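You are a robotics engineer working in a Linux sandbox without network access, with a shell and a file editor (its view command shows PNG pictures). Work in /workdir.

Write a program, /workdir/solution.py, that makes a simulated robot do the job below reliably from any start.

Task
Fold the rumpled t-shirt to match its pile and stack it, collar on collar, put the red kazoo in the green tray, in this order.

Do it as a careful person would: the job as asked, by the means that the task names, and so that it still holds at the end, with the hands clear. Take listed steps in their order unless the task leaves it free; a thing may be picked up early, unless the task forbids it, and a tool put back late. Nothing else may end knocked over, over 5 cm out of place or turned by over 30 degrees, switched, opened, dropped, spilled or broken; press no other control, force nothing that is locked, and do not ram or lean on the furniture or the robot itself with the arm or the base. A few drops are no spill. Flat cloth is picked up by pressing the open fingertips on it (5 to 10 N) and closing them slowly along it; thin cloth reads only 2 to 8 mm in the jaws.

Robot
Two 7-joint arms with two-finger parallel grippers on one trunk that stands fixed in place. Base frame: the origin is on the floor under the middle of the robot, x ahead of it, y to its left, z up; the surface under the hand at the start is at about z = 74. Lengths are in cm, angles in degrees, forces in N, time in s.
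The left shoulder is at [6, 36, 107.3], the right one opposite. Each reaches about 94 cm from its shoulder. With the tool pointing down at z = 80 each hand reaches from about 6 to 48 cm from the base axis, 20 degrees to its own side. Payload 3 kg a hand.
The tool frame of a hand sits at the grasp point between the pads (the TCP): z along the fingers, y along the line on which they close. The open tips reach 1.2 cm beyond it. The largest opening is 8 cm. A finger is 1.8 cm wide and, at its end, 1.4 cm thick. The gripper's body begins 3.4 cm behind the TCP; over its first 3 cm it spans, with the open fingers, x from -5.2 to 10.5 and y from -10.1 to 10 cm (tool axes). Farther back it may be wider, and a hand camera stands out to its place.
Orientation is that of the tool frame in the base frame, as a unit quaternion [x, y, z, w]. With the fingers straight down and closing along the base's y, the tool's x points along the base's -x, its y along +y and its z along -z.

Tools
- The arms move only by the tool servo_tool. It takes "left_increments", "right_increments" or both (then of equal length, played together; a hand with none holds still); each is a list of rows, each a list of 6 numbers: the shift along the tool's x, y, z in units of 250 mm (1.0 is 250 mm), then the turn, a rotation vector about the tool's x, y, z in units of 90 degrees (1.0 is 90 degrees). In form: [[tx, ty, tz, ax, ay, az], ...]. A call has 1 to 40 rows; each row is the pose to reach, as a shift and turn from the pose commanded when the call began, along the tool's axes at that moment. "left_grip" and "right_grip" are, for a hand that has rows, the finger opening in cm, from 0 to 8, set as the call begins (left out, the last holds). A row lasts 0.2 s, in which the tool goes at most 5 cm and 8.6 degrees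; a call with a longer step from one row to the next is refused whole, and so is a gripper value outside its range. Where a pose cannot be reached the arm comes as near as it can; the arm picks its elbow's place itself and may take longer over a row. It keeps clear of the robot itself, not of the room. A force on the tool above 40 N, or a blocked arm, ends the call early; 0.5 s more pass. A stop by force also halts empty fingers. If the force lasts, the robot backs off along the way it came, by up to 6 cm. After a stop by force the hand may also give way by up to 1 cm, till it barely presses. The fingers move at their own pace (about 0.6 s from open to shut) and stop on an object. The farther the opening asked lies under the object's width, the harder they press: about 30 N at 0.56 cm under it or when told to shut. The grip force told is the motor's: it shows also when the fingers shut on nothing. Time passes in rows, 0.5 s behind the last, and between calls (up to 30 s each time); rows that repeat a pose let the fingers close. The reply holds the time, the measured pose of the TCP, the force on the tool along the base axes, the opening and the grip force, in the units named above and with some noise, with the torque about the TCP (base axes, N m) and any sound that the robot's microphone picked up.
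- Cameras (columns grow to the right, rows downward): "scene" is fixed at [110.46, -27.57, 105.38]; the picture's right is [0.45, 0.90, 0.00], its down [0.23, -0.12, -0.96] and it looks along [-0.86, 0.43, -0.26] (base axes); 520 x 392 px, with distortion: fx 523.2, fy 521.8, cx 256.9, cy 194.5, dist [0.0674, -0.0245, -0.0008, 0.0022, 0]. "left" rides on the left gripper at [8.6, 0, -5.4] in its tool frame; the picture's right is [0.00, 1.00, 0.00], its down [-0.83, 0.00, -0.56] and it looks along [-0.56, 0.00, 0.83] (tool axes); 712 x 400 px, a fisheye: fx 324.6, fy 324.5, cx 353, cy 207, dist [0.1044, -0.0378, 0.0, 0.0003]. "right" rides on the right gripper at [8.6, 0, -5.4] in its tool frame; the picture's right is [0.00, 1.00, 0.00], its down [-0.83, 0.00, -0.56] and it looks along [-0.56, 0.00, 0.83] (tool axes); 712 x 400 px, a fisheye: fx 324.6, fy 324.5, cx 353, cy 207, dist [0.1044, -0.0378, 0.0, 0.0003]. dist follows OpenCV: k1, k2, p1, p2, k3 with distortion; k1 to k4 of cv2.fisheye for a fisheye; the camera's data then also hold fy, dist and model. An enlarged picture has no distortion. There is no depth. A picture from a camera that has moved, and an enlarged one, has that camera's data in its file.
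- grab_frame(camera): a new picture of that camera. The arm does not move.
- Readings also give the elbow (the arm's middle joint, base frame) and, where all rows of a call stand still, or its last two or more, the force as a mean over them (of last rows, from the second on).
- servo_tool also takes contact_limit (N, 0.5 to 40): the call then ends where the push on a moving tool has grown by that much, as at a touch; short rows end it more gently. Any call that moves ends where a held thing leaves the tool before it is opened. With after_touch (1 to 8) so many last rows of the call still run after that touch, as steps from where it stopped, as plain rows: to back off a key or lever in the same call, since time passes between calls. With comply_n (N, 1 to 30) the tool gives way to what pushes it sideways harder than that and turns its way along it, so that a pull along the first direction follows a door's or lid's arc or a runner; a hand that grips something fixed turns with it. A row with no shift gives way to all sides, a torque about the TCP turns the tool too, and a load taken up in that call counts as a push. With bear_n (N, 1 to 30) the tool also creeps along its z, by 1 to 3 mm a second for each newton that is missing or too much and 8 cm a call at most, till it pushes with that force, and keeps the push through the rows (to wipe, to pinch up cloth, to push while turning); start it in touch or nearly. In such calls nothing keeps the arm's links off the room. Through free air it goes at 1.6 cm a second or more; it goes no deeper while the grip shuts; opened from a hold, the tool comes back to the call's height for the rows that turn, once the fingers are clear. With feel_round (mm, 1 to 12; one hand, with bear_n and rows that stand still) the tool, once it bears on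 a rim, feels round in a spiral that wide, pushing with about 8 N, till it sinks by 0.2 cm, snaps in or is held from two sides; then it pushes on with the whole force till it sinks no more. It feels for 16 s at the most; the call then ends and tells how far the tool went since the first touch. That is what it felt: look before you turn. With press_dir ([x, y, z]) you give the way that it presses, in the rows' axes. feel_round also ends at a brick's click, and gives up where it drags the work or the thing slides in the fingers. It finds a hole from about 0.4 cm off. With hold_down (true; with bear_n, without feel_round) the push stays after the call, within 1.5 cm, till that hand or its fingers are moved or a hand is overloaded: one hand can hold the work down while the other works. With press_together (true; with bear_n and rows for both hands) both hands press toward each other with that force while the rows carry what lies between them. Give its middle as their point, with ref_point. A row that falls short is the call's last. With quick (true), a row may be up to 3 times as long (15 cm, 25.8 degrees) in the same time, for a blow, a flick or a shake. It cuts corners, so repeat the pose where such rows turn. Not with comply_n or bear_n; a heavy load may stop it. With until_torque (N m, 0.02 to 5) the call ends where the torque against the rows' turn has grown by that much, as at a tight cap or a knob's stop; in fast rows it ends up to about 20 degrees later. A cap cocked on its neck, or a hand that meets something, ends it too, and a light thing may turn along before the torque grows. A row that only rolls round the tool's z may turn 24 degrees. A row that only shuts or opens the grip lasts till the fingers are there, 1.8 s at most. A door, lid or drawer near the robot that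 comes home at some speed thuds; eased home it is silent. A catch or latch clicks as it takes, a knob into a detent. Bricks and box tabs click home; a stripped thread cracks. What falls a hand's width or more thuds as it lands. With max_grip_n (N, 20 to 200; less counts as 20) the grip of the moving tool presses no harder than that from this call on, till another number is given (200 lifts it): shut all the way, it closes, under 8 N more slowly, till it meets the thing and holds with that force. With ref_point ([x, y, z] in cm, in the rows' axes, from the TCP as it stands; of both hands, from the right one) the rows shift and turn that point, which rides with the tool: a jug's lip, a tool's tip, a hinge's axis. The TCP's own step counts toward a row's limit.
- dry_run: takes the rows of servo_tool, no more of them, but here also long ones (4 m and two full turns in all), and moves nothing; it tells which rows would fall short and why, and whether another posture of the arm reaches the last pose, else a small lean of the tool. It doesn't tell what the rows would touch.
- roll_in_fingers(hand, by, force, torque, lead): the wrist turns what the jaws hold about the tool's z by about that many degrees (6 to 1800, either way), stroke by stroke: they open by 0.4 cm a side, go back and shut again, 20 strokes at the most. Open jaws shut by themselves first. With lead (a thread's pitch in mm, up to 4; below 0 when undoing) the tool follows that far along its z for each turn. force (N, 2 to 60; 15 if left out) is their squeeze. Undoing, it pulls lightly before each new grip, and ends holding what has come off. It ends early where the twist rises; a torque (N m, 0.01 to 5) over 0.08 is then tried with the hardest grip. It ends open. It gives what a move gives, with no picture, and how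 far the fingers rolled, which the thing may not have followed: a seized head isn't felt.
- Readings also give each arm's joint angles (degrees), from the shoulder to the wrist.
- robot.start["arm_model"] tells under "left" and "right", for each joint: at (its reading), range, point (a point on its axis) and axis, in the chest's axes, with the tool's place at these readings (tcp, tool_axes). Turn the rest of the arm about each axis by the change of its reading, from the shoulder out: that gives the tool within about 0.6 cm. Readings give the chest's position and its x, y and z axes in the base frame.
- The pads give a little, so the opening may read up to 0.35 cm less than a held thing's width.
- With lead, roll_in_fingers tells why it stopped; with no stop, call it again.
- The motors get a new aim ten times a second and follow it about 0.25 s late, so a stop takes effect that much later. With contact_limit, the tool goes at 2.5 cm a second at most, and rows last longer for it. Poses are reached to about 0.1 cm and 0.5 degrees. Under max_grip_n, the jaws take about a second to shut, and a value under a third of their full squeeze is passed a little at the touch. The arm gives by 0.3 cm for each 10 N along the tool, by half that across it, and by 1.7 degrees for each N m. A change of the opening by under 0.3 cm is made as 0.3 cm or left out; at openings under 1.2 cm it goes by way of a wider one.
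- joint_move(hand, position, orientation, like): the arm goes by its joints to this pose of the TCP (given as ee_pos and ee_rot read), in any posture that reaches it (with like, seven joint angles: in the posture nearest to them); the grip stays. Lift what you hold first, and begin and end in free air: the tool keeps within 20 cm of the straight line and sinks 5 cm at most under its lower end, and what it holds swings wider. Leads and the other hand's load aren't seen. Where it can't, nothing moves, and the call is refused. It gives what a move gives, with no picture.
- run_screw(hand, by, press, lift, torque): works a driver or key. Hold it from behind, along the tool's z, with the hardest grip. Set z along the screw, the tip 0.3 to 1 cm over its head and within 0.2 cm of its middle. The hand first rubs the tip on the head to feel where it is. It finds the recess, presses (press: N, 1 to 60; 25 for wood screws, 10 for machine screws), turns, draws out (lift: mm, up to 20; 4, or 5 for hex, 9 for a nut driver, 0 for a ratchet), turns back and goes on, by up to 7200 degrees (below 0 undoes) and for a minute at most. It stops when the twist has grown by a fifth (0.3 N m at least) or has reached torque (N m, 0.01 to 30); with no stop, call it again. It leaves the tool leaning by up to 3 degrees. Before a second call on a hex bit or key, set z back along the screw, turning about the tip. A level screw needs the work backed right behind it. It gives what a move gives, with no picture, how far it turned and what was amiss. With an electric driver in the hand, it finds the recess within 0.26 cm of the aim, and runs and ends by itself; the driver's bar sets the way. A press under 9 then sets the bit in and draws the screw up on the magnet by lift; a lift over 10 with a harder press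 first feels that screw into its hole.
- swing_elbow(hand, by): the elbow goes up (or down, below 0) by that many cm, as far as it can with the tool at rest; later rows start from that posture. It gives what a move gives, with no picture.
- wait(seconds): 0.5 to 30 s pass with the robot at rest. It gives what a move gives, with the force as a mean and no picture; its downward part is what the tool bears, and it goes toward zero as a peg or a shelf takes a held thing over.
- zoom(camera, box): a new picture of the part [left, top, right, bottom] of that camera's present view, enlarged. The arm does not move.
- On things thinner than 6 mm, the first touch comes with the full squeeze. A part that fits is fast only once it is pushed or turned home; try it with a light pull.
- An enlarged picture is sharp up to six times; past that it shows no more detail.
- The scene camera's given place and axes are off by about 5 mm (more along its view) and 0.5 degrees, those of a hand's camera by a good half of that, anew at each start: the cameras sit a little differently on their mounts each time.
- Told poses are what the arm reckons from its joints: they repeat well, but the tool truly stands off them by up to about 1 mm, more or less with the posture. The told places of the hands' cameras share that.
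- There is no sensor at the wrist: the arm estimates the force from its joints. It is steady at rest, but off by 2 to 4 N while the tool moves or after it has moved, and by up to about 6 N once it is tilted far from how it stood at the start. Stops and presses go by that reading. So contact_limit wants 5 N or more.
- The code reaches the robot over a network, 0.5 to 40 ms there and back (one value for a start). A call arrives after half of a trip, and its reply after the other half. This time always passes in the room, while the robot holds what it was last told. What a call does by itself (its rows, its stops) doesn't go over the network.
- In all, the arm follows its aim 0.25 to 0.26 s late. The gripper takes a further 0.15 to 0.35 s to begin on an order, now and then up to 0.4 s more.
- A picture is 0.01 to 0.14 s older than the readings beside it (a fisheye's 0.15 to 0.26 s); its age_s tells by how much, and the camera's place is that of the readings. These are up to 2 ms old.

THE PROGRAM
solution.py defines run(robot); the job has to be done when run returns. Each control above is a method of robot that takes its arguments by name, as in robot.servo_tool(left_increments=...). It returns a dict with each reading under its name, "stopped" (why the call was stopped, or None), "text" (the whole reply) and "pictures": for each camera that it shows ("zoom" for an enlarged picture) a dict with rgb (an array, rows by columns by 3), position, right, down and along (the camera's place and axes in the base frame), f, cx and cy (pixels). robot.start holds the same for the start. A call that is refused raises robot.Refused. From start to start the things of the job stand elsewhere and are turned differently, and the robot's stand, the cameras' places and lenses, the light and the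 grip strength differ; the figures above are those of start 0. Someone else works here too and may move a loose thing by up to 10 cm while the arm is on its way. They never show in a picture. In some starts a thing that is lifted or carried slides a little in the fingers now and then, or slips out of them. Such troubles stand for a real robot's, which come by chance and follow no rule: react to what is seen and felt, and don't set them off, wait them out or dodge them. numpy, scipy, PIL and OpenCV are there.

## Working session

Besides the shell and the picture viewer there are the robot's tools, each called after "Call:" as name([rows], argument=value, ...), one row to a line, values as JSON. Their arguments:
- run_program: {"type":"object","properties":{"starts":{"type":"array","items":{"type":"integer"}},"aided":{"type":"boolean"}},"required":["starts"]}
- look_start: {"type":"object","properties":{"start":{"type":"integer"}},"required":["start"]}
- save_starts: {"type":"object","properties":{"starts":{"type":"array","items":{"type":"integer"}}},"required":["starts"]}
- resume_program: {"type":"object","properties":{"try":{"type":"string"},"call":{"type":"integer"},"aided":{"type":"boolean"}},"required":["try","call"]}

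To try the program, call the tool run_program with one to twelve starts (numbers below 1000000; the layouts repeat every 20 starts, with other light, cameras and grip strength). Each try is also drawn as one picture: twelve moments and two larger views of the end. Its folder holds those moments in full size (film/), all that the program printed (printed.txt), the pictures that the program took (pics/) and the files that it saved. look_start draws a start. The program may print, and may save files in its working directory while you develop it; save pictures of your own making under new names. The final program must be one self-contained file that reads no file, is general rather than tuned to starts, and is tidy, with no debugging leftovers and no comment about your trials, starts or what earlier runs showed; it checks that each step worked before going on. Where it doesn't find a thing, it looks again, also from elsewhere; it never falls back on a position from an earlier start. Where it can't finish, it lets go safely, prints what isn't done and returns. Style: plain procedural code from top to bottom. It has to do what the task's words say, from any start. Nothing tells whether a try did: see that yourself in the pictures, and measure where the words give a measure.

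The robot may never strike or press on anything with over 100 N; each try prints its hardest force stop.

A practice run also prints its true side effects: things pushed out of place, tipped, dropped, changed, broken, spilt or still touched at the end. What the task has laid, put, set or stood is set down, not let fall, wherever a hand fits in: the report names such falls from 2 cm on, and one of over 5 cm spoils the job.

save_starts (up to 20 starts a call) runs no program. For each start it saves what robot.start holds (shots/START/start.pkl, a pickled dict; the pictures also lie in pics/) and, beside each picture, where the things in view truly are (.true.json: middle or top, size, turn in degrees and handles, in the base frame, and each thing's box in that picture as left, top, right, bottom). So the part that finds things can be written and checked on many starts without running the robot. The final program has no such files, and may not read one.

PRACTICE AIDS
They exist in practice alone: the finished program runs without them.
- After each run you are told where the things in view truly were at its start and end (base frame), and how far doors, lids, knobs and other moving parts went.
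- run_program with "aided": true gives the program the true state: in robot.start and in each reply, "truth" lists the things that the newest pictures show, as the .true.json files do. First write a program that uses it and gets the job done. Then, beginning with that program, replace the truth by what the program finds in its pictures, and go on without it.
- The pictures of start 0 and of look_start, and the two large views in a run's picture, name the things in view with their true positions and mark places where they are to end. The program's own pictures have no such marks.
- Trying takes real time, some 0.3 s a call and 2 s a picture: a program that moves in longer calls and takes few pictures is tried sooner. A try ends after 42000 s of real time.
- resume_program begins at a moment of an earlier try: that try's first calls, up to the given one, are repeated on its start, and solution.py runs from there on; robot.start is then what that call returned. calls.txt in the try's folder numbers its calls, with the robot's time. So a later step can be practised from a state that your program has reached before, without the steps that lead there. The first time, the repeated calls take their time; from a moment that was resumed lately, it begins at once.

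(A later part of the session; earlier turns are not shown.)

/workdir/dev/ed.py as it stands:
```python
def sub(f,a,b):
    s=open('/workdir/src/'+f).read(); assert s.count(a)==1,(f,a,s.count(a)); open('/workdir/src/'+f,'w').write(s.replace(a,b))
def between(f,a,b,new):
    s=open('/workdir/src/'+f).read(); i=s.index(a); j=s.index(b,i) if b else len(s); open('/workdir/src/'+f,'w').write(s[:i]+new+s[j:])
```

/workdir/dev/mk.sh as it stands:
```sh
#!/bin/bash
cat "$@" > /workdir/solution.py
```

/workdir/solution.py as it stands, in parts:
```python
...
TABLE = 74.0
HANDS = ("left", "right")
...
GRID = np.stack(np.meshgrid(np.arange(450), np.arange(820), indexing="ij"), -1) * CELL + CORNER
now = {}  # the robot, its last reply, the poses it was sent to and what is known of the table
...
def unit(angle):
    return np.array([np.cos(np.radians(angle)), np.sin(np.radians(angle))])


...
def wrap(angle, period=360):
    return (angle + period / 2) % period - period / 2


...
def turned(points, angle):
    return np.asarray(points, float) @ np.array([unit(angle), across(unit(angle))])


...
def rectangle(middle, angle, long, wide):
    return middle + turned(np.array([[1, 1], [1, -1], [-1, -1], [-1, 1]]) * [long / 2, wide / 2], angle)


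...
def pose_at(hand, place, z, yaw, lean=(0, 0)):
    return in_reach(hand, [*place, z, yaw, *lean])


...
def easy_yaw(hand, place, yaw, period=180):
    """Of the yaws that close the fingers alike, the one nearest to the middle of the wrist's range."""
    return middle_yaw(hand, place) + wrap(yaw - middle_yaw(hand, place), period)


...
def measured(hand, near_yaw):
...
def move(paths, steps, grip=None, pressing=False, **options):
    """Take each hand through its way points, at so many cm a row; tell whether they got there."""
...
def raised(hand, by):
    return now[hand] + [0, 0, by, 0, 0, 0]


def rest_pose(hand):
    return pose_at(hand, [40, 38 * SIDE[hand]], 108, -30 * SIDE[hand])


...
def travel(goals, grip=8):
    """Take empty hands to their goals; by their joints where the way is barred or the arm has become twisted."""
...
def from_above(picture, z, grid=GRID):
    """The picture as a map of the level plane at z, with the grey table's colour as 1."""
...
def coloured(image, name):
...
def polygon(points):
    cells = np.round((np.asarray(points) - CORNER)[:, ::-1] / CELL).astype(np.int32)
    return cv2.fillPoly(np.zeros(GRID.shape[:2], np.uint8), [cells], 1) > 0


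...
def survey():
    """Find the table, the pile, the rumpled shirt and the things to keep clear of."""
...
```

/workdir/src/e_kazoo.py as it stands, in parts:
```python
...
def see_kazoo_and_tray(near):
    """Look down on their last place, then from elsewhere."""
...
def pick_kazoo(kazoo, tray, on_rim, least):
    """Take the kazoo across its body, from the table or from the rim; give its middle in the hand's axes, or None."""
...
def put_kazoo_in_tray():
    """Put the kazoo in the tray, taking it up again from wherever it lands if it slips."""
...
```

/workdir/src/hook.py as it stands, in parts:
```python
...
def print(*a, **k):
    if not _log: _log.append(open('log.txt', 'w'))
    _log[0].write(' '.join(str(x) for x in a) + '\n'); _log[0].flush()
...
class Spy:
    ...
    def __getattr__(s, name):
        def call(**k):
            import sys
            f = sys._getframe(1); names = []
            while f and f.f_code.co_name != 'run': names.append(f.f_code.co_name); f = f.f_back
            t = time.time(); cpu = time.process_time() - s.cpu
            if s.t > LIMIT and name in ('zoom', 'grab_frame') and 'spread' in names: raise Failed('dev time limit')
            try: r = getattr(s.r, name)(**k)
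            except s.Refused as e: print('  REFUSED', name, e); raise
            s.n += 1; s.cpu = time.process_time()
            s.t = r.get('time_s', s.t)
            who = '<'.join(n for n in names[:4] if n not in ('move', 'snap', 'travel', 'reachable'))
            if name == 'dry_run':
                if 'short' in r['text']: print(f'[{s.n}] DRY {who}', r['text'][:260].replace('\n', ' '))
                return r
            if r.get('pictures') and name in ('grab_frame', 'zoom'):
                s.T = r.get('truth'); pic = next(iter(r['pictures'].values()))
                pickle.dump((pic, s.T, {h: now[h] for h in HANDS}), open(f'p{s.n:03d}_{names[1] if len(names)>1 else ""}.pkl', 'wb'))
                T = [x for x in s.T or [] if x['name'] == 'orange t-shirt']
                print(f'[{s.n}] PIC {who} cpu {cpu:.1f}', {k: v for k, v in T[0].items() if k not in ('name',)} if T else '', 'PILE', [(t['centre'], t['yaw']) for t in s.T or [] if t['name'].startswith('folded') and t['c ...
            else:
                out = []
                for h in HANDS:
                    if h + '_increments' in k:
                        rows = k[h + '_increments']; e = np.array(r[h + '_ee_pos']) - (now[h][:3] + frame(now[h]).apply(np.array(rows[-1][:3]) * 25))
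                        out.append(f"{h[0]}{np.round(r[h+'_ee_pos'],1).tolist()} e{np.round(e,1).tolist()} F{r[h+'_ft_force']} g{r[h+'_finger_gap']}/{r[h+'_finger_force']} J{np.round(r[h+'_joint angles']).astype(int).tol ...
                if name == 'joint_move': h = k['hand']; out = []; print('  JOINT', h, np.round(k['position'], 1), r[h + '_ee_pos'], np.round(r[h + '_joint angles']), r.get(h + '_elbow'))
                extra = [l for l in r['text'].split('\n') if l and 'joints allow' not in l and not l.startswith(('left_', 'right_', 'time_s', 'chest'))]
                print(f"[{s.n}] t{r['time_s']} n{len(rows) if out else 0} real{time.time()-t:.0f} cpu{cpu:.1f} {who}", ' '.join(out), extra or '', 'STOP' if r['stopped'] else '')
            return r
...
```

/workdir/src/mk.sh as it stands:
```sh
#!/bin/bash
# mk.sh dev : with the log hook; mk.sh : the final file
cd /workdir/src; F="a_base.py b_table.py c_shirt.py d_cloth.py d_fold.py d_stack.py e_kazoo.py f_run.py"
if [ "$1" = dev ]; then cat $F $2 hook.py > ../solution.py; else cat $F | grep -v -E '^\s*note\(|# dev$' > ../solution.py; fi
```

View /workdir/dev/t.png

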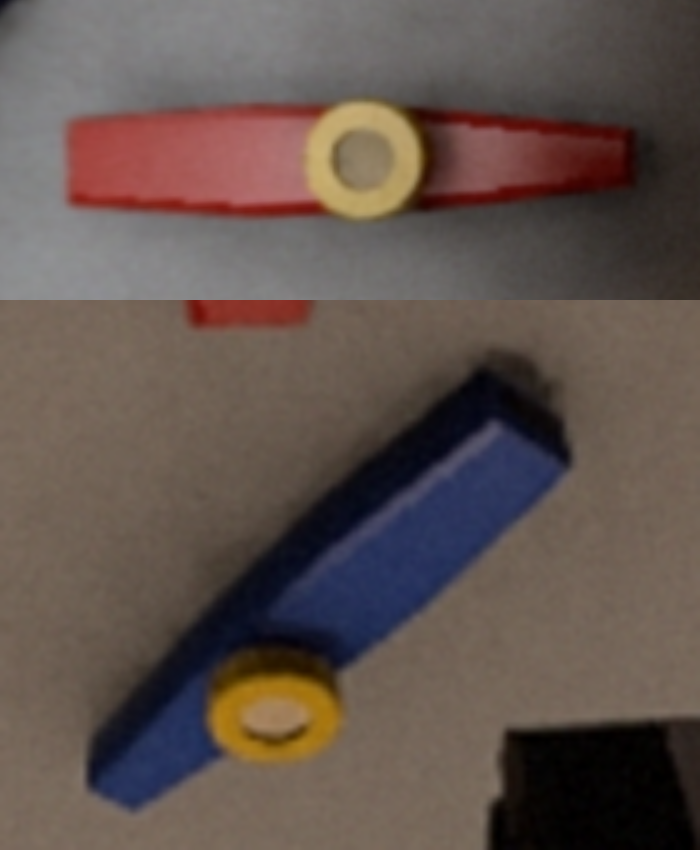

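```bash
cd /workdir; cat > /tmp/e3.py <<'E'
exec(open('/workdir/dev/ed.py').read())
between('e_kazoo.py','    place = max((kazoo[0] + along','    move({"left": [above + [0, 0, 3','''    along = unit(kazoo[3])
    body = GRID[coloured(from_above(picture, TABLE + 2), "red") & polygon(rectangle(kazoo[0], kazoo[3], 12, 3))]
    place = kazoo[0] + 1.9 * along * np.sign(((body - kazoo[0]) @ along).sum())  # on the side without the cap
    above = pose_at("left", place, TABLE + 5, easy_yaw("left", place, kazoo[3] + 90))
''')
E
python3 /tmp/e3.py; cat > src/xk.py <<'E'


CASES = [(0,5.25,0),(0,6.1,0),(1,6.9,0),(-1,7.6,3),(0,4,35),(0,7,40),(5,5,8),(5,0,0),(10,0,5),(0,8.2,10),(0,5,90),(4,3.8,-20),(7.7,0,90),(9.4,0,90),(2,6.6,-8),(-3,5.6,12)]
def run(robot):
    now.update(robot=robot, reply=robot.start)
    now.update({hand: measured(hand, 0) for hand in HANDS})
    survey()
    travel({"right": rest_pose("right")})
    for k in range(2):
        u, v, a = CASES[(now['id'] + 12 * k + 3 * k * (now['id'] > 3)) % len(CASES)]
        for _ in range(4):
            kazoo, tray = see_kazoo_and_tray(GRID[now["things"]].mean(0))
            held = pick_kazoo(kazoo, tray, False, 0.1)
            if held is not None: break
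            move({"left": [now["left"], raised("left", 1.5), raised("left", 8)]}, [1, 1.5, 3.5], grip=4)
        ang = 90 + wrap(tray[3] - 90, 180)
        yaw = easy_yaw("left", tray[0], ang + a)
        place = tray[0] + turned([u, -v], ang) - turned(held, yaw)
        print('=== CASE', u, v, a, place, yaw)
        move({"left": [pose_at("left", place, now["left"][2], yaw)]}, 2.5)
        move({"left": [now["left"]] * 3 + [raised("left", 8)]}, [1, 1, 1, 3.5], grip=4)
        try: put_kazoo_in_tray()
        except Failed as e: print('FAILED', e); break
        print('=== DONE', [(t['name'], t.get('centre'), t.get('yaw'), t.get('tilt')) for t in robot.T if ('kazoo' in t['name'] or 'tray' in t['name']) and 'centre' in t])
    travel({hand: rest_pose(hand) for hand in HANDS})
E
sed -i "s/'PILE', \[(t\['centre'\], t\['yaw'\]) for t in s.T or \[\] if t\['name'\].startswith('folded') and t\['centre'\]\[2\] > 76.5\])/'PILE', [(t['centre'], t['yaw']) for t in s.T or [] if t['name'].startswith('folded') and t['centre'][2] > 76.5])\n                if 'kazoo' in who: print('  true', [(t['name'][:5], t['centre'], t['yaw'], t['tilt']) for t in s.T or [] if ('kazoo' in t['name'] or 'tray' in t['name']) and 'centre' in t])/" src/hook.py; grep -n "true'" src/hook.py | cut -c1-120; src/mk.sh dev xk.py; python3 -c "import ast;ast.parse(open('/workdir/solution.py').read())"
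```

```text
34:                if 'kazoo' in who: print('  true', [(t['name'][:5], t['centre'], t['yaw'], t['tilt']) for t in s.T or
```

Call:
run_program(starts=[0,1,2,3,4,5,6,7,8,9,10,11], aided=true)

```text
start 0: the program ran to its end; ended at 86 s after 48 calls; force stops 0; side effects: none; picture: runs/018_start0/film.png
truly, at the start (base frame, cm): orange t-shirt middle [54.5, -11.5, 76.8], its own corners (two of the hem, then the upper outer ends) [[56.6, -5.3, 74.2], [47.7, -7.8, 74.2], [44.9, -10.6, 74.1], [62.9, -7.5, 74.1]], the middle of its top edge [51.8, -21.4, 74.2], 20% lying open; red kazoo middle [51.7, 24.0, 75.3], turned 79.0 degrees; green tray top [36.9, 21.5, 74.5], turned -88.0 degrees; blue kazoo middle [57.5, 24.2, 75.3], turned -96.0 degrees; green tray middle [36.9, 21.5, 75.2], turned -88.0 degrees; folded orange t-shirt middle [51.6, -49.2, 77.9], turned -99.0 degrees
truly, at the end (base frame, cm): orange t-shirt middle [54.5, -11.5, 76.8], its own corners (two of the hem, then the upper outer ends) [[56.6, -5.3, 74.2], [47.7, -7.8, 74.2], [44.9, -10.6, 74.1], [62.9, -7.5, 74.1]], the middle of its top edge [51.8, -21.4, 74.2], 20% lying open; red kazoo middle [40.3, 22.2, 75.6], turned 96.0 degrees; green tray top [37.0, 21.5, 74.5], turned -88.0 degrees; green tray middle [37.0, 21.5, 75.2], turned -88.0 degrees; blue kazoo middle [57.5, 24.2, 75.3], turned -96.0 degrees; folded orange t-shirt middle [51.6, -49.2, 77.9], turned -99.0 degrees; folded orange t-shirt middle [52.1, -49.9, 75.8], turned -102.0 degrees; shirt board middle [52.2, -49.7, 74.4], turned -100.0 degrees

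start 1: the program ran to its end; ended at 115 s after 67 calls; force stops 0; side effects: none; picture: runs/018_start1/film.png
truly, at the start (base frame, cm): orange t-shirt middle [52.5, -18.2, 76.7], its own corners (two of the hem, then the upper outer ends) [[51.8, -19.0, 74.1], [57.2, -16.9, 74.1], [61.0, -15.5, 74.2], [43.8, -21.3, 74.1]], the middle of its top edge [62.8, -20.9, 74.3], 24% lying open; red kazoo middle [51.0, 24.7, 75.3], turned -112.0 degrees; green tray top [37.0, 21.3, 74.5], turned -69.0 degrees; blue kazoo middle [59.9, 18.5, 75.3], turned -98.0 degrees; green tray middle [37.0, 21.3, 75.2], turned -69.0 degrees
truly, at the end (base frame, cm): orange t-shirt middle [52.5, -18.2, 76.7], its own corners (two of the hem, then the upper outer ends) [[51.8, -19.0, 74.1], [57.2, -16.9, 74.1], [61.0, -15.5, 74.2], [43.8, -21.3, 74.1]], the middle of its top edge [62.8, -20.9, 74.3], 24% lying open; red kazoo middle [39.4, 22.4, 75.9], turned -74.0 degrees; green tray top [37.0, 21.4, 74.5], turned -69.0 degrees; green tray middle [37.0, 21.4, 75.2], turned -69.0 degrees; blue kazoo middle [59.9, 18.5, 75.3], turned -98.0 degrees; folded orange t-shirt middle [45.9, -57.4, 77.9], turned -116.0 degrees; folded orange t-shirt middle [46.2, -58.2, 75.8], turned -118.0 degrees; shirt board middle [46.4, -58.0, 74.4], turned -117.0 degrees

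start 2: the program ran to its end; ended at 179 s after 99 calls; force stops 0; side effects: none; picture: runs/018_start2/film.png
truly, at the start (base frame, cm): orange t-shirt middle [64.8, -31.0, 76.7], its own corners (two of the hem, then the upper outer ends) [[64.9, -30.0, 74.1], [61.8, -34.9, 74.1], [59.5, -38.2, 74.2], [70.0, -23.4, 74.1]], the middle of its top edge [54.9, -34.9, 74.3], 24% lying open; red kazoo middle [59.6, 5.9, 75.3], turned 67.0 degrees; green tray top [45.9, 5.9, 74.5], turned -84.0 degrees; blue kazoo middle [68.5, 4.3, 75.3], turned -120.0 degrees; green tray middle [45.9, 5.9, 75.2], turned -84.0 degrees; folded orange t-shirt middle [56.7, -72.4, 77.9], turned -105.0 degrees; folded orange t-shirt middle [57.2, -73.1, 75.8], turned -107.0 degrees; shirt board middle [57.3, -72.9, 74.4], turned -106.0 degrees
truly, at the end (base frame, cm): orange t-shirt middle [64.8, -31.0, 76.7], its own corners (two of the hem, then the upper outer ends) [[64.9, -30.0, 74.1], [61.8, -34.9, 74.1], [59.5, -38.2, 74.2], [70.0, -23.4, 74.1]], the middle of its top edge [54.9, -34.9, 74.3], 24% lying open; red kazoo middle [50.4, 6.6, 75.8], turned 103.0 degrees; green tray top [48.6, 6.0, 74.5], turned -81.0 degrees; green tray middle [48.6, 6.0, 75.2], turned -81.0 degrees; blue kazoo middle [68.5, 4.3, 75.3], turned -120.0 degrees; guitar body middle [81.9, 1.0, 58.3], turned -90.0 degrees

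start 3: the program ran to its end; ended at 180 s after 98 calls; force stops 0; side effects: none; picture: runs/018_start3/film.png
truly, at the start (base frame, cm): orange t-shirt middle [60.0, -7.9, 76.8], its own corners (two of the hem, then the upper outer ends) [[66.3, -9.8, 74.2], [63.5, -1.1, 74.2], [60.5, 1.7, 74.1], [64.3, -16.2, 74.1]], the middle of its top edge [50.1, -5.7, 74.2], 20% lying open; red kazoo middle [57.5, 30.3, 75.3], turned -99.0 degrees; green tray top [43.8, 30.3, 74.5], turned -85.0 degrees; green tray middle [43.8, 30.3, 75.2], turned -85.0 degrees; blue kazoo middle [64.6, 28.7, 75.3], turned -100.0 degrees; folded orange t-shirt middle [56.6, -37.3, 77.9], turned -86.0 degrees; folded orange t-shirt middle [57.2, -37.8, 75.8], turned -89.0 degrees; shirt board middle [57.3, -37.6, 74.4], turned -88.0 degrees
truly, at the end (base frame, cm): orange t-shirt middle [60.0, -7.9, 76.8], its own corners (two of the hem, then the upper outer ends) [[66.3, -9.8, 74.2], [63.5, -1.1, 74.2], [60.5, 1.7, 74.1], [64.3, -16.2, 74.1]], the middle of its top edge [50.1, -5.7, 74.2], 20% lying open; red kazoo middle [45.0, 30.5, 75.8], turned -82.0 degrees; green tray top [43.8, 30.3, 74.5], turned -85.0 degrees; green tray middle [43.8, 30.3, 75.2], turned -85.0 degrees; blue kazoo middle [64.6, 28.7, 75.3], turned -100.0 degrees; folded orange t-shirt middle [56.6, -37.3, 77.9], turned -86.0 degrees; folded orange t-shirt middle [57.2, -37.8, 75.8], turned -89.0 degrees; shirt board middle [57.3, -37.6, 74.4], turned -88.0 degrees

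start 4: the program ran to its end; ended at 85 s after 48 calls; force stops 0; side effects: none; picture: runs/018_start4/film.png
truly, at the start (base frame, cm): orange t-shirt middle [55.0, -11.1, 76.7], its own corners (two of the hem, then the upper outer ends) [[55.2, -10.1, 74.1], [51.5, -14.6, 74.1], [48.9, -17.7, 74.2], [60.9, -4.1, 74.1]], the middle of its top edge [44.6, -13.9, 74.3], 24% lying open; red kazoo middle [48.5, 29.0, 75.3], turned 107.0 degrees; green tray top [35.1, 20.1, 74.5], turned -92.0 degrees; blue kazoo middle [56.3, 23.6, 75.3], turned -109.0 degrees; green tray middle [35.1, 20.1, 75.2], turned -92.0 degrees; folded orange t-shirt middle [49.3, -48.8, 77.9], turned -56.0 degrees; folded orange t-shirt middle [50.1, -48.9, 75.8], turned -59.0 degrees; shirt board middle [50.0, -48.7, 74.4], turned -58.0 degrees
truly, at the end (base frame, cm): orange t-shirt middle [55.0, -11.1, 76.7], its own corners (two of the hem, then the upper outer ends) [[55.2, -10.1, 74.1], [51.5, -14.6, 74.1], [48.9, -17.7, 74.2], [60.9, -4.1, 74.1]], the middle of its top edge [44.6, -13.9, 74.3], 24% lying open; red kazoo middle [36.0, 19.6, 75.6], turned 97.0 degrees; green tray top [35.1, 20.1, 74.5], turned -92.0 degrees; green tray middle [35.1, 20.1, 75.2], turned -92.0 degrees; blue kazoo middle [56.3, 23.6, 75.3], turned -109.0 degrees; folded orange t-shirt middle [49.3, -48.8, 77.9], turned -56.0 degrees; folded orange t-shirt middle [50.1, -48.9, 75.8], turned -59.0 degrees; shirt board middle [50.0, -48.7, 74.4], turned -58.0 degrees

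start 5: the program ran to its end; ended at 104 s after 58 calls; force stops 0; side effects: none; picture: runs/018_start5/film.png
truly, at the start (base frame, cm): orange t-shirt middle [53.0, -13.9, 76.7], its own corners (two of the hem, then the upper outer ends) [[52.9, -15.0, 74.1], [56.4, -10.3, 74.1], [58.9, -7.2, 74.2], [47.4, -21.1, 74.1]], the middle of its top edge [63.3, -10.8, 74.3], 24% lying open; red kazoo middle [49.8, 19.9, 75.3], turned 109.0 degrees; green tray top [36.5, 20.1, 74.5], turned -97.0 degrees; blue kazoo middle [59.7, 25.3, 75.3], turned -92.0 degrees; green tray middle [36.5, 20.1, 75.2], turned -97.0 degrees; folded orange t-shirt middle [49.0, -52.7, 77.9], turned -58.0 degrees; folded orange t-shirt middle [49.8, -52.9, 75.8], turned -60.0 degrees; shirt board middle [49.8, -52.7, 74.4], turned -59.0 degrees
truly, at the end (base frame, cm): orange t-shirt middle [53.0, -13.9, 76.7], its own corners (two of the hem, then the upper outer ends) [[52.9, -15.0, 74.1], [56.4, -10.3, 74.1], [58.9, -7.2, 74.2], [47.4, -21.1, 74.1]], the middle of its top edge [63.3, -10.8, 74.3], 24% lying open; red kazoo middle [40.1, 20.6, 75.6], turned 70.0 degrees; green tray top [36.8, 20.1, 74.5], turned -98.0 degrees; green tray middle [36.8, 20.1, 75.2], turned -98.0 degrees; blue kazoo middle [59.7, 25.3, 75.3], turned -92.0 degrees; folded orange t-shirt middle [49.0, -52.7, 77.9], turned -58.0 degrees; folded orange t-shirt middle [49.8, -52.9, 75.8], turned -60.0 degrees; shirt board middle [49.8, -52.7, 74.4], turned -59.0 degrees

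start 6: the program ran to its end; ended at 104 s after 59 calls; force stops 0; side effects: none; picture: runs/018_start6/film.png
truly, at the start (base frame, cm): orange t-shirt middle [58.1, -6.9, 76.8], its own corners (two of the hem, then the upper outer ends) [[52.4, -3.6, 74.2], [53.2, -12.8, 74.2], [55.5, -16.1, 74.1], [55.8, 2.2, 74.1]], the middle of its top edge [67.3, -11.3, 74.2], 21% lying open; red kazoo middle [55.2, 25.4, 75.3], turned -68.0 degrees; green tray top [40.5, 25.1, 74.5], turned -94.0 degrees; green tray middle [40.5, 25.1, 75.2], turned -94.0 degrees; folded orange t-shirt middle [56.6, -37.9, 77.9], turned -74.0 degrees; blue kazoo middle [63.6, 31.3, 75.3], turned -79.0 degrees; folded orange t-shirt middle [57.3, -38.3, 75.8], turned -76.0 degrees; shirt board middle [57.3, -38.1, 74.4], turned -75.0 degrees
truly, at the end (base frame, cm): orange t-shirt middle [58.1, -6.9, 76.8], its own corners (two of the hem, then the upper outer ends) [[52.4, -3.6, 74.2], [53.2, -12.8, 74.2], [55.5, -16.1, 74.1], [55.8, 2.2, 74.1]], the middle of its top edge [67.3, -11.3, 74.2], 21% lying open; red kazoo middle [42.0, 25.4, 75.8], turned -96.0 degrees; green tray top [40.5, 25.1, 74.5], turned -94.0 degrees; green tray middle [40.5, 25.1, 75.2], turned -94.0 degrees; blue kazoo middle [63.6, 31.3, 75.3], turned -79.0 degrees; folded orange t-shirt middle [56.6, -37.9, 77.9], turned -74.0 degrees; folded orange t-shirt middle [57.3, -38.3, 75.8], turned -76.0 degrees; shirt board middle [57.3, -38.1, 74.4], turned -75.0 degrees

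start 7: the program ran to its end; ended at 118 s after 74 calls; force stops 0; side effects: none; picture: runs/018_start7/film.png
truly, at the start (base frame, cm): orange t-shirt middle [53.3, -16.7, 76.8], its own corners (two of the hem, then the upper outer ends) [[48.4, -12.3, 74.2], [47.2, -21.4, 74.2], [48.7, -25.1, 74.1], [53.0, -7.4, 74.1]], the middle of its top edge [61.3, -23.0, 74.2], 20% lying open; red kazoo middle [50.5, 21.0, 75.3], turned -90.0 degrees; green tray top [40.0, 15.1, 74.5], turned -76.0 degrees; blue kazoo middle [57.1, 16.9, 75.3], turned -97.0 degrees; green tray middle [40.0, 15.1, 75.2], turned -76.0 degrees; folded orange t-shirt middle [46.6, -49.6, 77.9], turned -58.0 degrees; folded orange t-shirt middle [47.4, -49.7, 75.8], turned -61.0 degrees; shirt board middle [47.4, -49.5, 74.4], turned -59.0 degrees
truly, at the end (base frame, cm): orange t-shirt middle [53.3, -16.7, 76.8], its own corners (two of the hem, then the upper outer ends) [[48.4, -12.3, 74.2], [47.2, -21.4, 74.2], [48.7, -25.1, 74.1], [53.0, -7.4, 74.1]], the middle of its top edge [61.3, -23.0, 74.2], 20% lying open; red kazoo middle [43.0, 14.4, 75.8], turned -74.0 degrees; green tray top [41.0, 15.2, 74.5], turned -76.0 degrees; green tray middle [41.0, 15.2, 75.2], turned -76.0 degrees; blue kazoo middle [57.1, 16.9, 75.3], turned -97.0 degrees; folded orange t-shirt middle [46.6, -49.6, 77.9], turned -58.0 degrees; folded orange t-shirt middle [47.4, -49.7, 75.8], turned -61.0 degrees; shirt board middle [47.4, -49.5, 74.4], turned -59.0 degrees

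start 8: the program ran to its end; ended at 108 s after 59 calls; force stops 0; side effects: none; picture: runs/018_start8/film.png
truly, at the start (base frame, cm): orange t-shirt middle [53.6, -14.1, 76.7], its own corners (two of the hem, then the upper outer ends) [[53.8, -15.2, 74.1], [55.5, -9.6, 74.1], [56.8, -5.8, 74.2], [50.7, -22.9, 74.1]], the middle of its top edge [62.2, -7.7, 74.3], 25% lying open; red kazoo middle [50.8, 24.4, 75.3], turned -91.0 degrees; green tray top [40.1, 20.9, 74.5], turned -105.0 degrees; blue kazoo middle [58.1, 25.7, 75.3], turned -94.0 degrees; green tray middle [40.1, 20.9, 75.2], turned -105.0 degrees; folded orange t-shirt middle [47.4, -45.1, 77.9], turned -113.0 degrees; folded orange t-shirt middle [47.7, -45.8, 75.8], turned -115.0 degrees; shirt board middle [47.9, -45.7, 74.4], turned -114.0 degrees
truly, at the end (base frame, cm): orange t-shirt middle [53.6, -14.1, 76.7], its own corners (two of the hem, then the upper outer ends) [[53.8, -15.2, 74.1], [55.5, -9.6, 74.1], [56.8, -5.8, 74.2], [50.7, -22.9, 74.1]], the middle of its top edge [62.2, -7.7, 74.3], 25% lying open; red kazoo middle [43.8, 19.6, 75.6], turned -105.0 degrees; green tray top [40.3, 21.1, 74.5], turned -105.0 degrees; green tray middle [40.3, 21.1, 75.2], turned -105.0 degrees; blue kazoo middle [58.1, 25.7, 75.3], turned -94.0 degrees; folded orange t-shirt middle [47.4, -45.1, 77.9], turned -113.0 degrees; folded orange t-shirt middle [47.7, -45.8, 75.8], turned -115.0 degrees; shirt board middle [47.9, -45.7, 74.4], turned -114.0 degrees

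start 9: the program ran to its end; ended at 197 s after 107 calls; force stops 1, the hardest at 40 N; side effects: none; picture: runs/018_start9/film.png
truly, at the start (base frame, cm): orange t-shirt middle [50.2, -6.3, 76.7], its own corners (two of the hem, then the upper outer ends) [[50.5, -5.3, 74.1], [46.2, -9.2, 74.1], [43.2, -11.9, 74.2], [57.1, -0.2, 74.1]], the middle of its top edge [39.5, -7.5, 74.3], 24% lying open; red kazoo middle [44.9, 26.8, 75.3], turned -70.0 degrees; green tray top [32.0, 22.8, 74.5], turned -71.0 degrees; blue kazoo middle [54.5, 28.2, 75.3], turned -83.0 degrees; folded orange t-shirt middle [42.3, -36.2, 77.9], turned -72.0 degrees; folded orange t-shirt middle [43.0, -36.5, 75.8], turned -74.0 degrees; shirt board middle [43.0, -36.3, 74.4], turned -73.0 degrees; yellow mailer left inner wall middle [66.5, 43.6, 64.3], turned to 0.0 degrees (shut 90.0, open 0.0); green tray middle [32.0, 22.8, 75.2], turned -71.0 degrees
truly, at the end (base frame, cm): orange t-shirt middle [50.2, -6.3, 76.7], its own corners (two of the hem, then the upper outer ends) [[50.5, -5.3, 74.1], [46.2, -9.2, 74.1], [43.2, -11.9, 74.2], [57.1, -0.2, 74.1]], the middle of its top edge [39.5, -7.5, 74.3], 24% lying open; red kazoo middle [33.4, 24.1, 75.8], turned -63.0 degrees; green tray top [32.3, 23.0, 74.5], turned -71.0 degrees; green tray middle [32.3, 23.0, 75.2], turned -71.0 degrees; blue kazoo middle [54.5, 28.2, 75.3], turned -83.0 degrees; folded orange t-shirt middle [42.3, -36.2, 77.9], turned -72.0 degrees; folded orange t-shirt middle [43.0, -36.5, 75.8], turned -74.0 degrees; shirt board middle [43.0, -36.3, 74.4], turned -73.0 degrees; yellow mailer left inner wall middle [66.5, 43.6, 64.3], turned to 0.0 degrees (shut 90.0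, open 0.0)
truly, parts that move: yellow mailer left inner wall turns from 90 (shut) to 0 (open) degrees: 0 at the start, 0 to 0 on the way, 0 at the end

start 10: the program ran to its end; ended at 125 s after 71 calls; force stops 0; side effects: none; picture: runs/018_start10/film.png
truly, at the start (base frame, cm): orange t-shirt middle [60.2, -11.3, 76.7], its own corners (two of the hem, then the upper outer ends) [[60.6, -10.3, 74.1], [56.2, -14.2, 74.1], [53.1, -16.8, 74.2], [67.2, -5.3, 74.1]], the middle of its top edge [49.5, -12.4, 74.3], 24% lying open; red kazoo middle [54.1, 23.5, 75.3], turned -86.0 degrees; green tray top [41.0, 20.8, 74.5], turned -83.0 degrees; green tray middle [41.0, 20.8, 75.2], turned -83.0 degrees; blue kazoo middle [63.7, 22.7, 75.3], turned -93.0 degrees; folded orange t-shirt middle [51.9, -49.5, 77.9], turned -70.0 degrees; folded orange t-shirt middle [52.7, -49.8, 75.8], turned -72.0 degrees; shirt board middle [52.7, -49.6, 74.4], turned -71.0 degrees
truly, at the end (base frame, cm): orange t-shirt middle [60.2, -11.3, 76.7], its own corners (two of the hem, then the upper outer ends) [[60.6, -10.3, 74.1], [56.2, -14.2, 74.1], [53.1, -16.8, 74.2], [67.2, -5.3, 74.1]], the middle of its top edge [49.5, -12.4, 74.3], 24% lying open; red kazoo middle [36.1, 21.5, 75.8], turned -80.0 degrees; green tray top [39.6, 20.8, 74.5], turned -84.0 degrees; green tray middle [39.6, 20.8, 75.2], turned -84.0 degrees; folded orange t-shirt middle [51.9, -49.5, 77.9], turned -70.0 degrees; blue kazoo middle [63.7, 22.7, 75.3], turned -93.0 degrees; folded orange t-shirt middle [52.7, -49.8, 75.8], turned -72.0 degrees; shirt board middle [52.7, -49.6, 74.4], turned -71.0 degrees

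start 11: the program ran to its end; ended at 83 s after 48 calls; force stops 1, the hardest at 40 N; side effects: none; picture: runs/018_start11/film.png
truly, at the start (base frame, cm): orange t-shirt middle [52.9, -12.5, 76.8], its own corners (two of the hem, then the upper outer ends) [[46.4, -13.1, 74.2], [52.2, -20.2, 74.2], [56.0, -21.6, 74.1], [45.9, -6.4, 74.1]], the middle of its top edge [63.0, -10.9, 74.2], 20% lying open; red kazoo middle [50.8, 21.0, 75.3], turned -99.0 degrees; green tray top [39.6, 22.6, 74.5], turned -76.0 degrees; blue kazoo middle [56.6, 24.6, 75.3], turned -95.0 degrees; green tray middle [39.6, 22.6, 75.2], turned -76.0 degrees; folded orange t-shirt middle [46.4, -47.8, 77.9], turned -55.0 degrees; folded orange t-shirt middle [47.2, -47.9, 75.8], turned -57.0 degrees; shirt board middle [47.1, -47.7, 74.4], turned -56.0 degrees
truly, at the end (base frame, cm): orange t-shirt middle [52.9, -12.5, 76.8], its own corners (two of the hem, then the upper outer ends) [[46.4, -13.1, 74.2], [52.2, -20.2, 74.2], [56.0, -21.6, 74.1], [45.9, -6.4, 74.1]], the middle of its top edge [63.0, -10.9, 74.2], 20% lying open; red kazoo middle [42.9, 24.3, 75.6], turned -88.0 degrees; green tray top [39.6, 22.6, 74.5], turned -76.0 degrees; green tray middle [39.6, 22.6, 75.2], turned -76.0 degrees; blue kazoo middle [56.6, 24.6, 75.3], turned -95.0 degrees; folded orange t-shirt middle [46.4, -47.8, 77.9], turned -55.0 degrees; folded orange t-shirt middle [47.2, -47.9, 75.8], turned -57.0 degrees; shirt board middle [47.1, -47.7, 74.4], turned -56.0 degrees
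```

```bash
cd /workdir; for s in 0 1 2 3 4 5 6 7 8 9 10 11; do echo "#### $s"; awk '/=== CASE/{on=1} /=== DONE/{on=0; print substr($0,1,110)} on{ if ($0 ~ /^\[/) { if ($0 ~ /STOP/) {match($0,/ l\[[^]]*\]/); printf "   STOP %s %s\n", $6, substr($0,RSTART,RLENGTH)} } else if ($0 ~ /true/) {t=$0} else if ($0 ~ /seen/) {match(t,/red k[^)]*/); print $0, " T:", substr(t,RSTART+7,RLENGTH-7)} else if ($0 ~ /kazoo \(/) { n=split($0,a,/\) /); print "     ->", a[n]} else if ($0 !~ /grip place/) print substr($0,1,60)}' runs/018_start$s/log.txt; done
```

```text
#### 0
=== CASE 0 5.25 0 [41.65000153 21.39999962] -90.0
  seen [39.9 22.2] [11.3  1.9 99.5] [36.4 21.5] [16.6 11.6 90. ] [-1.3 -2.3 -2. ]  T:  [39.8, 22.2, 75.6], 99.0, 88
=== DONE [('red kazoo', [39.8, 22.2, 75.6], 99.0, 88), ('green tray', [36.9, 21.5, 75.2], -88.0, 0), ('blue ka
#### 1
=== CASE 0 6.1 0 [43.35358251 21.79659503] -69.4439258575439
  seen [45.  25.6] [11.2  2.4 90. ] [37.  21.5] [ 17.   11.9 111.3] [1. 3. 5.]  T:  [44.7, 25.3, 75.4], -94.0, 168
     -> False [-4.   0.2]
   STOP set_kazoo_down<put_kazoo_in_tray  l[35.5,25.2,76.1]
  seen [36.9 21.7] [ 11.5   2.2 108.4] [37.1 21.6] [ 17.   11.9 111. ] [-3.  -5.8 -2.6]  T:  [36.7, 21.4, 75.9], -73.0, 168
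=== DONE [('red kazoo', [36.7, 21.4, 75.9], -73.0, 168), ('green tray', [37.0, 21.3, 75.2], -69.0, 0), ('blue 
#### 2
=== CASE 1 6.9 0 [52.18012003 11.44294868] -84.2894067764282
  seen [52.7  7.3] [11.2  2.3 96.3] [45.9  5.8] [16.9 11.8 95.7] [1.1 1.  1. ]  T:  [52.6, 7.4, 75.3], 96.0, 0
     -> False None
   STOP slide_clear<pick_kazoo<put_kazoo_in_tray  l[52.8,4.9,76.8]
  seen [53.7  7.3] [11.1  2.4 93.3] [45.9  5.8] [16.9 11.8 95.7] [1.8 2.1 2.3]  T:  [53.6, 7.4, 75.3], 97.0, 0
     -> False None
   STOP slide_clear<pick_kazoo<put_kazoo_in_tray  l[53.7,4.9,76.8]
  seen [54.3  7.3] [11.3  2.5 98.1] [45.9  5.8] [16.9 11.7 95.7] [2.9 2.7 2.4]  T:  [54.3, 7.4, 75.3], 99.0, 0
     -> False None
   STOP slide_clear<pick_kazoo<put_kazoo_in_tray  l[54.5,5.0,76.8]
  seen [54.6  7.3] [11.2  2.5 98.1] [45.8  5.8] [16.8 11.7 95.7] [3.2 3.  2.7]  T:  [54.5, 7.4, 75.3], 100.0, 0
     -> False None
   STOP slide_clear<pick_kazoo<put_kazoo_in_tray  l[54.9,5.0,76.8]
  seen [54.8  7.3] [11.2  2.5 99.5] [45.9  5.8] [16.9 11.7 95.7] [3.5 3.1 2.7]  T:  [54.8, 7.5, 75.3], 100.0, 0
     -> False [3.5 0.4]
   STOP set_kazoo_down<put_kazoo_in_tray  l[46.3,2.3,76.2]
  seen [45.8  6.2] [11.2  2.2 99.5] [45.9  5.8] [16.9 11.7 95.7] [-3.3 -5.8 -2.4]  T:  [45.9, 6.4, 75.8], 97.0, 0
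=== DONE [('red kazoo', [45.9, 6.4, 75.8], 97.0, 0), ('green tray', [45.9, 5.9, 75.2], -84.0, 0), ('blue kazoo
#### 3
=== CASE -1 7.6 3 [51.2437234  29.72348872] -82.601278305053
  seen [51.  29.6] [11.2  2.4 90. ] [43.7 30.1] [17.  11.9 94.8] [0.8 1.3 1.8]  T:  [51.2, 29.8, 75.3], -86.0, 0
     -> False None
   STOP slide_clear<pick_kazoo<put_kazoo_in_tray  l[51.1,31.6,76.8]
  seen [51.8 29.6] [11.2  2.4 90. ] [43.8 30.2] [17.  11.9 94.8] [1.6 2.  2.5]  T:  [51.8, 29.8, 75.3], -86.0, 0
     -> False None
   STOP slide_clear<pick_kazoo<put_kazoo_in_tray  l[51.7,31.6,76.8]
  seen [52.6 29.6] [11.2  2.4 90. ] [43.7 30.1] [17.  11.8 94.8] [2.5 2.9 3.4]  T:  [52.7, 29.8, 75.3], -87.0, 0
     -> False [1.5 1. ]
   STOP pick_kazoo<put_kazoo_in_tray  l[53.7,28.2,77.9]
  seen [52.8 29.6] [11.2  2.4 90. ] [43.8 30.2] [17.  11.8 94.8] [2.6 3.  3.5]  T:  [52.8, 29.8, 75.3], -86.0, 0
     -> False None
   STOP slide_clear<pick_kazoo<put_kazoo_in_tray  l[52.7,31.5,77.9]
  seen [53.5 29.6] [11.2  2.2 90. ] [43.8 30.2] [17.  11.8 94.8] [3.3 3.7 4.2]  T:  [53.5, 29.9, 75.3], -86.0, 0
     -> False [1.5 0.6]
   STOP set_kazoo_down<put_kazoo_in_tray  l[43.8,28.8,76.1]
  seen [43.6 30.2] [11.3  2.1 95.7] [43.8 30.2] [17.  11.8 94.8] [-2.9 -5.7 -2.8]  T:  [43.6, 30.4, 75.8], -82.0, 0
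=== DONE [('red kazoo', [43.6, 30.4, 75.8], -82.0, 0), ('green tray', [43.8, 30.3, 75.2], -85.0, 0), ('blue ka
#### 4
=== CASE 0 4 35 [39.         19.79999924] -54.99999999999997
  seen [35.2 19.2] [11.3  1.9 97.4] [35.  19.7] [16.6 11.6 90. ] [-2.2 -5.6 -3.2]  T:  [34.9, 19.5, 75.6], 97.0, 88
=== DONE [('red kazoo', [34.9, 19.5, 75.6], 97.0, 88), ('green tray', [35.1, 20.1, 75.2], -92.0, 0), ('blue ka
#### 5
=== CASE 0 7 40 [43.75825823 19.53021738] -57.12501525878908
  seen [47.7 22. ] [ 11.4   2.1 100.3] [36.8 20.4] [16.9 11.8 82.7] [6.5 4.7 3. ]  T:  [47.7, 21.8, 75.1], 100.0, 88
     -> False [ 0.00000000e+00 -2.22044605e-16]
   STOP set_kazoo_down<put_kazoo_in_tray  l[36.8,20.4,76.1]
  seen [36.8 21.4] [11.4  1.9 83.2] [36.9 20.4] [16.9 11.7 82.6] [-3.7 -5.7 -1.8]  T:  [36.8, 21.0, 75.6], 83.0, 88
=== DONE [('red kazoo', [36.8, 21.0, 75.6], 83.0, 88), ('green tray', [36.5, 20.1, 75.2], -97.0, 0), ('blue ka
#### 6
=== CASE 5 5 8 [45.74048297 29.98841835] -86.08562469482422
  seen [45.4 30.8] [ 11.9   2.4 121.6] [40.3 25.4] [16.5 11.4 85.9] [ 2.5 -1.   2.3]  T:  [45.4, 30.3, 77.8], -59.0, 0
     -> True [0. 0.]
  seen [40.4 26.1] [10.2  2.  90. ] [40.4 25.5] [16.4 11.5 86.2] [-3.8 -5.7 -2.5]  T:  [40.4, 25.5, 75.8], -95.0, 0
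=== DONE [('red kazoo', [40.4, 25.5, 75.8], -95.0, 0), ('green tray', [40.5, 25.1, 75.2], -94.0, 0), ('blue ka
#### 7
=== CASE 5 0 0 [38.59908937 19.40365285] -75.96375560760497
  seen [38.4 18. ] [ 11.9   2.4 109.3] [39.8 14.6] [ 17.1  12.  104. ] [-5.9 -4.9  1. ]  T:  [38.9, 18.1, 77.0], -70.0, 12
     -> True [-3.5  0. ]
  seen [ 44.3 -45.5] [11.   2.8 35. ] [40.  14.5] [ 17.2  12.  104. ] [52.6 50.6 48.7]  T:  [40.1, 13.7, 75.8], -74.0, 0
  REFUSED joint_move it found no way there; nothing moved
  seen [39.8 13.6] [ 11.    2.2 104. ] [39.9 14.5] [ 17.2  12.1 104. ] [-2.2 -5.7 -4.1]  T:  [40.1, 13.7, 75.8], -74.0, 0
=== DONE [('red kazoo', [40.1, 13.7, 75.8], -74.0, 0), ('green tray', [40.0, 14.9, 75.2], -76.0, 0), ('blue ka
#### 8
=== CASE 10 0 5 [42.5432133  29.80509508] -99.5344696044922
  seen [43.5 33.2] [ 11.2   2.1 103.1] [40.1 21.1] [16.7 11.6 75.3] [-0.7  4.2  9.1]  T:  [42.9, 32.6, 76.3], -78.0, 81
     -> True [4.25 0.  ]
   STOP set_kazoo_down<put_kazoo_in_tray  l[39.1,17.0,76.3]
  seen [40.2 21.6] [11.3  1.8 76. ] [40.3 21.5] [16.7 11.6 75.3] [-2.8 -5.7 -2.6]  T:  [39.7, 21.4, 75.6], -105.0, 88
=== DONE [('red kazoo', [39.7, 21.4, 75.6], -105.0, 88), ('green tray', [40.2, 21.2, 75.2], -105.0, 0), ('blue
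#### 9
=== CASE 0 8.2 10 [39.43017833 25.68224902] -61.029584884643
  seen [39.3 25.8] [ 11.3   2.5 111.8] [31.6 23.1] [ 16.8  11.8 108.4] [2.6 2.2 1.9]  T:  [39.6, 25.5, 75.3], -68.0, 0
     -> False None
   STOP slide_clear<pick_kazoo<put_kazoo_in_tray  l[39.0,27.5,76.8]
  seen [39.2 25.8] [ 11.3   2.6 108.4] [31.7 23.2] [ 16.8  11.8 108.4] [2.1 2.1 2.1]  T:  [39.7, 25.5, 75.3], -68.0, 0
     -> False None
   STOP slide_clear<pick_kazoo<put_kazoo_in_tray  l[39.1,27.4,76.8]
  seen [39.4 25.8] [ 11.3   2.5 109.2] [31.7 23.1] [ 16.8  11.8 108.4] [2.3 2.2 2.2]  T:  [39.7, 25.6, 75.3], -68.0, 0
     -> False None
   STOP slide_clear<pick_kazoo<put_kazoo_in_tray  l[39.1,27.6,76.8]
   STOP slide_clear<pick_kazoo<put_kazoo_in_tray  l[40.2,27.9,76.9]
  seen [40.2 24.2] [ 11.3   2.5 108.4] [31.8 23.2] [ 16.8  11.8 109.4] [2.3 2.4 2.5]  T:  [40.5, 24.0, 75.3], -69.0, 0
     -> False None
   STOP slide_clear<pick_kazoo<put_kazoo_in_tray  l[40.1,25.9,76.8]
  seen [40.5 24.2] [ 11.2   2.5 108.4] [31.7 23.2] [ 16.8  11.8 109.3] [2.6 2.7 2.8]  T:  [40.8, 24.1, 75.3], -69.0, 0
     -> False None
   STOP slide_clear<pick_kazoo<put_kazoo_in_tray  l[40.2,26.0,76.9]
  seen [40.6 24.4] [ 11.4   2.5 110.6] [31.7 23.2] [ 16.8  11.8 109. ] [3.1 2.9 2.8]  T:  [40.9, 24.1, 75.3], -69.0, 0
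     -> False None
   STOP slide_clear<pick_kazoo<put_kazoo_in_tray  l[40.4,26.0,76.8]
  seen [41.  24.5] [ 11.3   2.6 110.6] [31.7 23.2] [ 16.8  11.7 109.3] [3.4 3.3 3.2]  T:  [41.3, 24.2, 75.3], -69.0, 0
     -> False [1.5 0.6]
   STOP set_kazoo_down<put_kazoo_in_tray  l[32.3,21.7,76.2]
  seen [31.3 23.4] [ 11.2   2.2 116.6] [31.7 23.1] [ 16.9  11.7 108.4] [-3.3 -5.6 -2.5]  T:  [31.7, 23.1, 75.8], -64.0, 0
=== DONE [('red kazoo', [31.7, 23.1, 75.8], -64.0, 0), ('green tray', [32.0, 22.8, 75.2], -71.0, 0), ('blue ka
#### 10
=== CASE 0 5 90 [45.88321361 21.25776586] 7.594671726226835
  seen [44.8 20.8] [11.3  2.2  3. ] [40.9 20.6] [16.9 11.7 97.4] [-4.1 -2.   3.6]  T:  [44.5, 21.1, 77.4], 4.0, 17
     -> True [0.75 0.  ]
   STOP set_kazoo_down<put_kazoo_in_tray  l[41.0,19.8,77.6]
   STOP set_kazoo_down<put_kazoo_in_tray  l[42.1,18.3,77.8]
  seen [37.2 21.5] [11.2  2.1 99.5] [39.6 20.5] [16.9 11.7 96.7] [-3.8 -3.5 -1.6]  T:  [37.1, 21.7, 75.8], -81.0, 0
=== DONE [('red kazoo', [37.1, 21.7, 75.8], -81.0, 0), ('green tray', [39.6, 20.8, 75.2], -84.0, 0), ('blue ka
#### 11
=== CASE 4 3.8 -20 [42.07522359 27.16691178] -95.96378898620
  seen [41.6 25.3] [11.5  1.9 86. ] [39.3 22.5] [ 16.9  11.7 104. ] [-4.8 -3.  -0.8]  T:  [42.1, 25.2, 76.2], -94.0, 95
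=== DONE [('red kazoo', [42.1, 25.2, 76.2], -94.0, 95), ('green tray', [39.6, 22.6, 75.2], -76.0, 0), ('blue k
```

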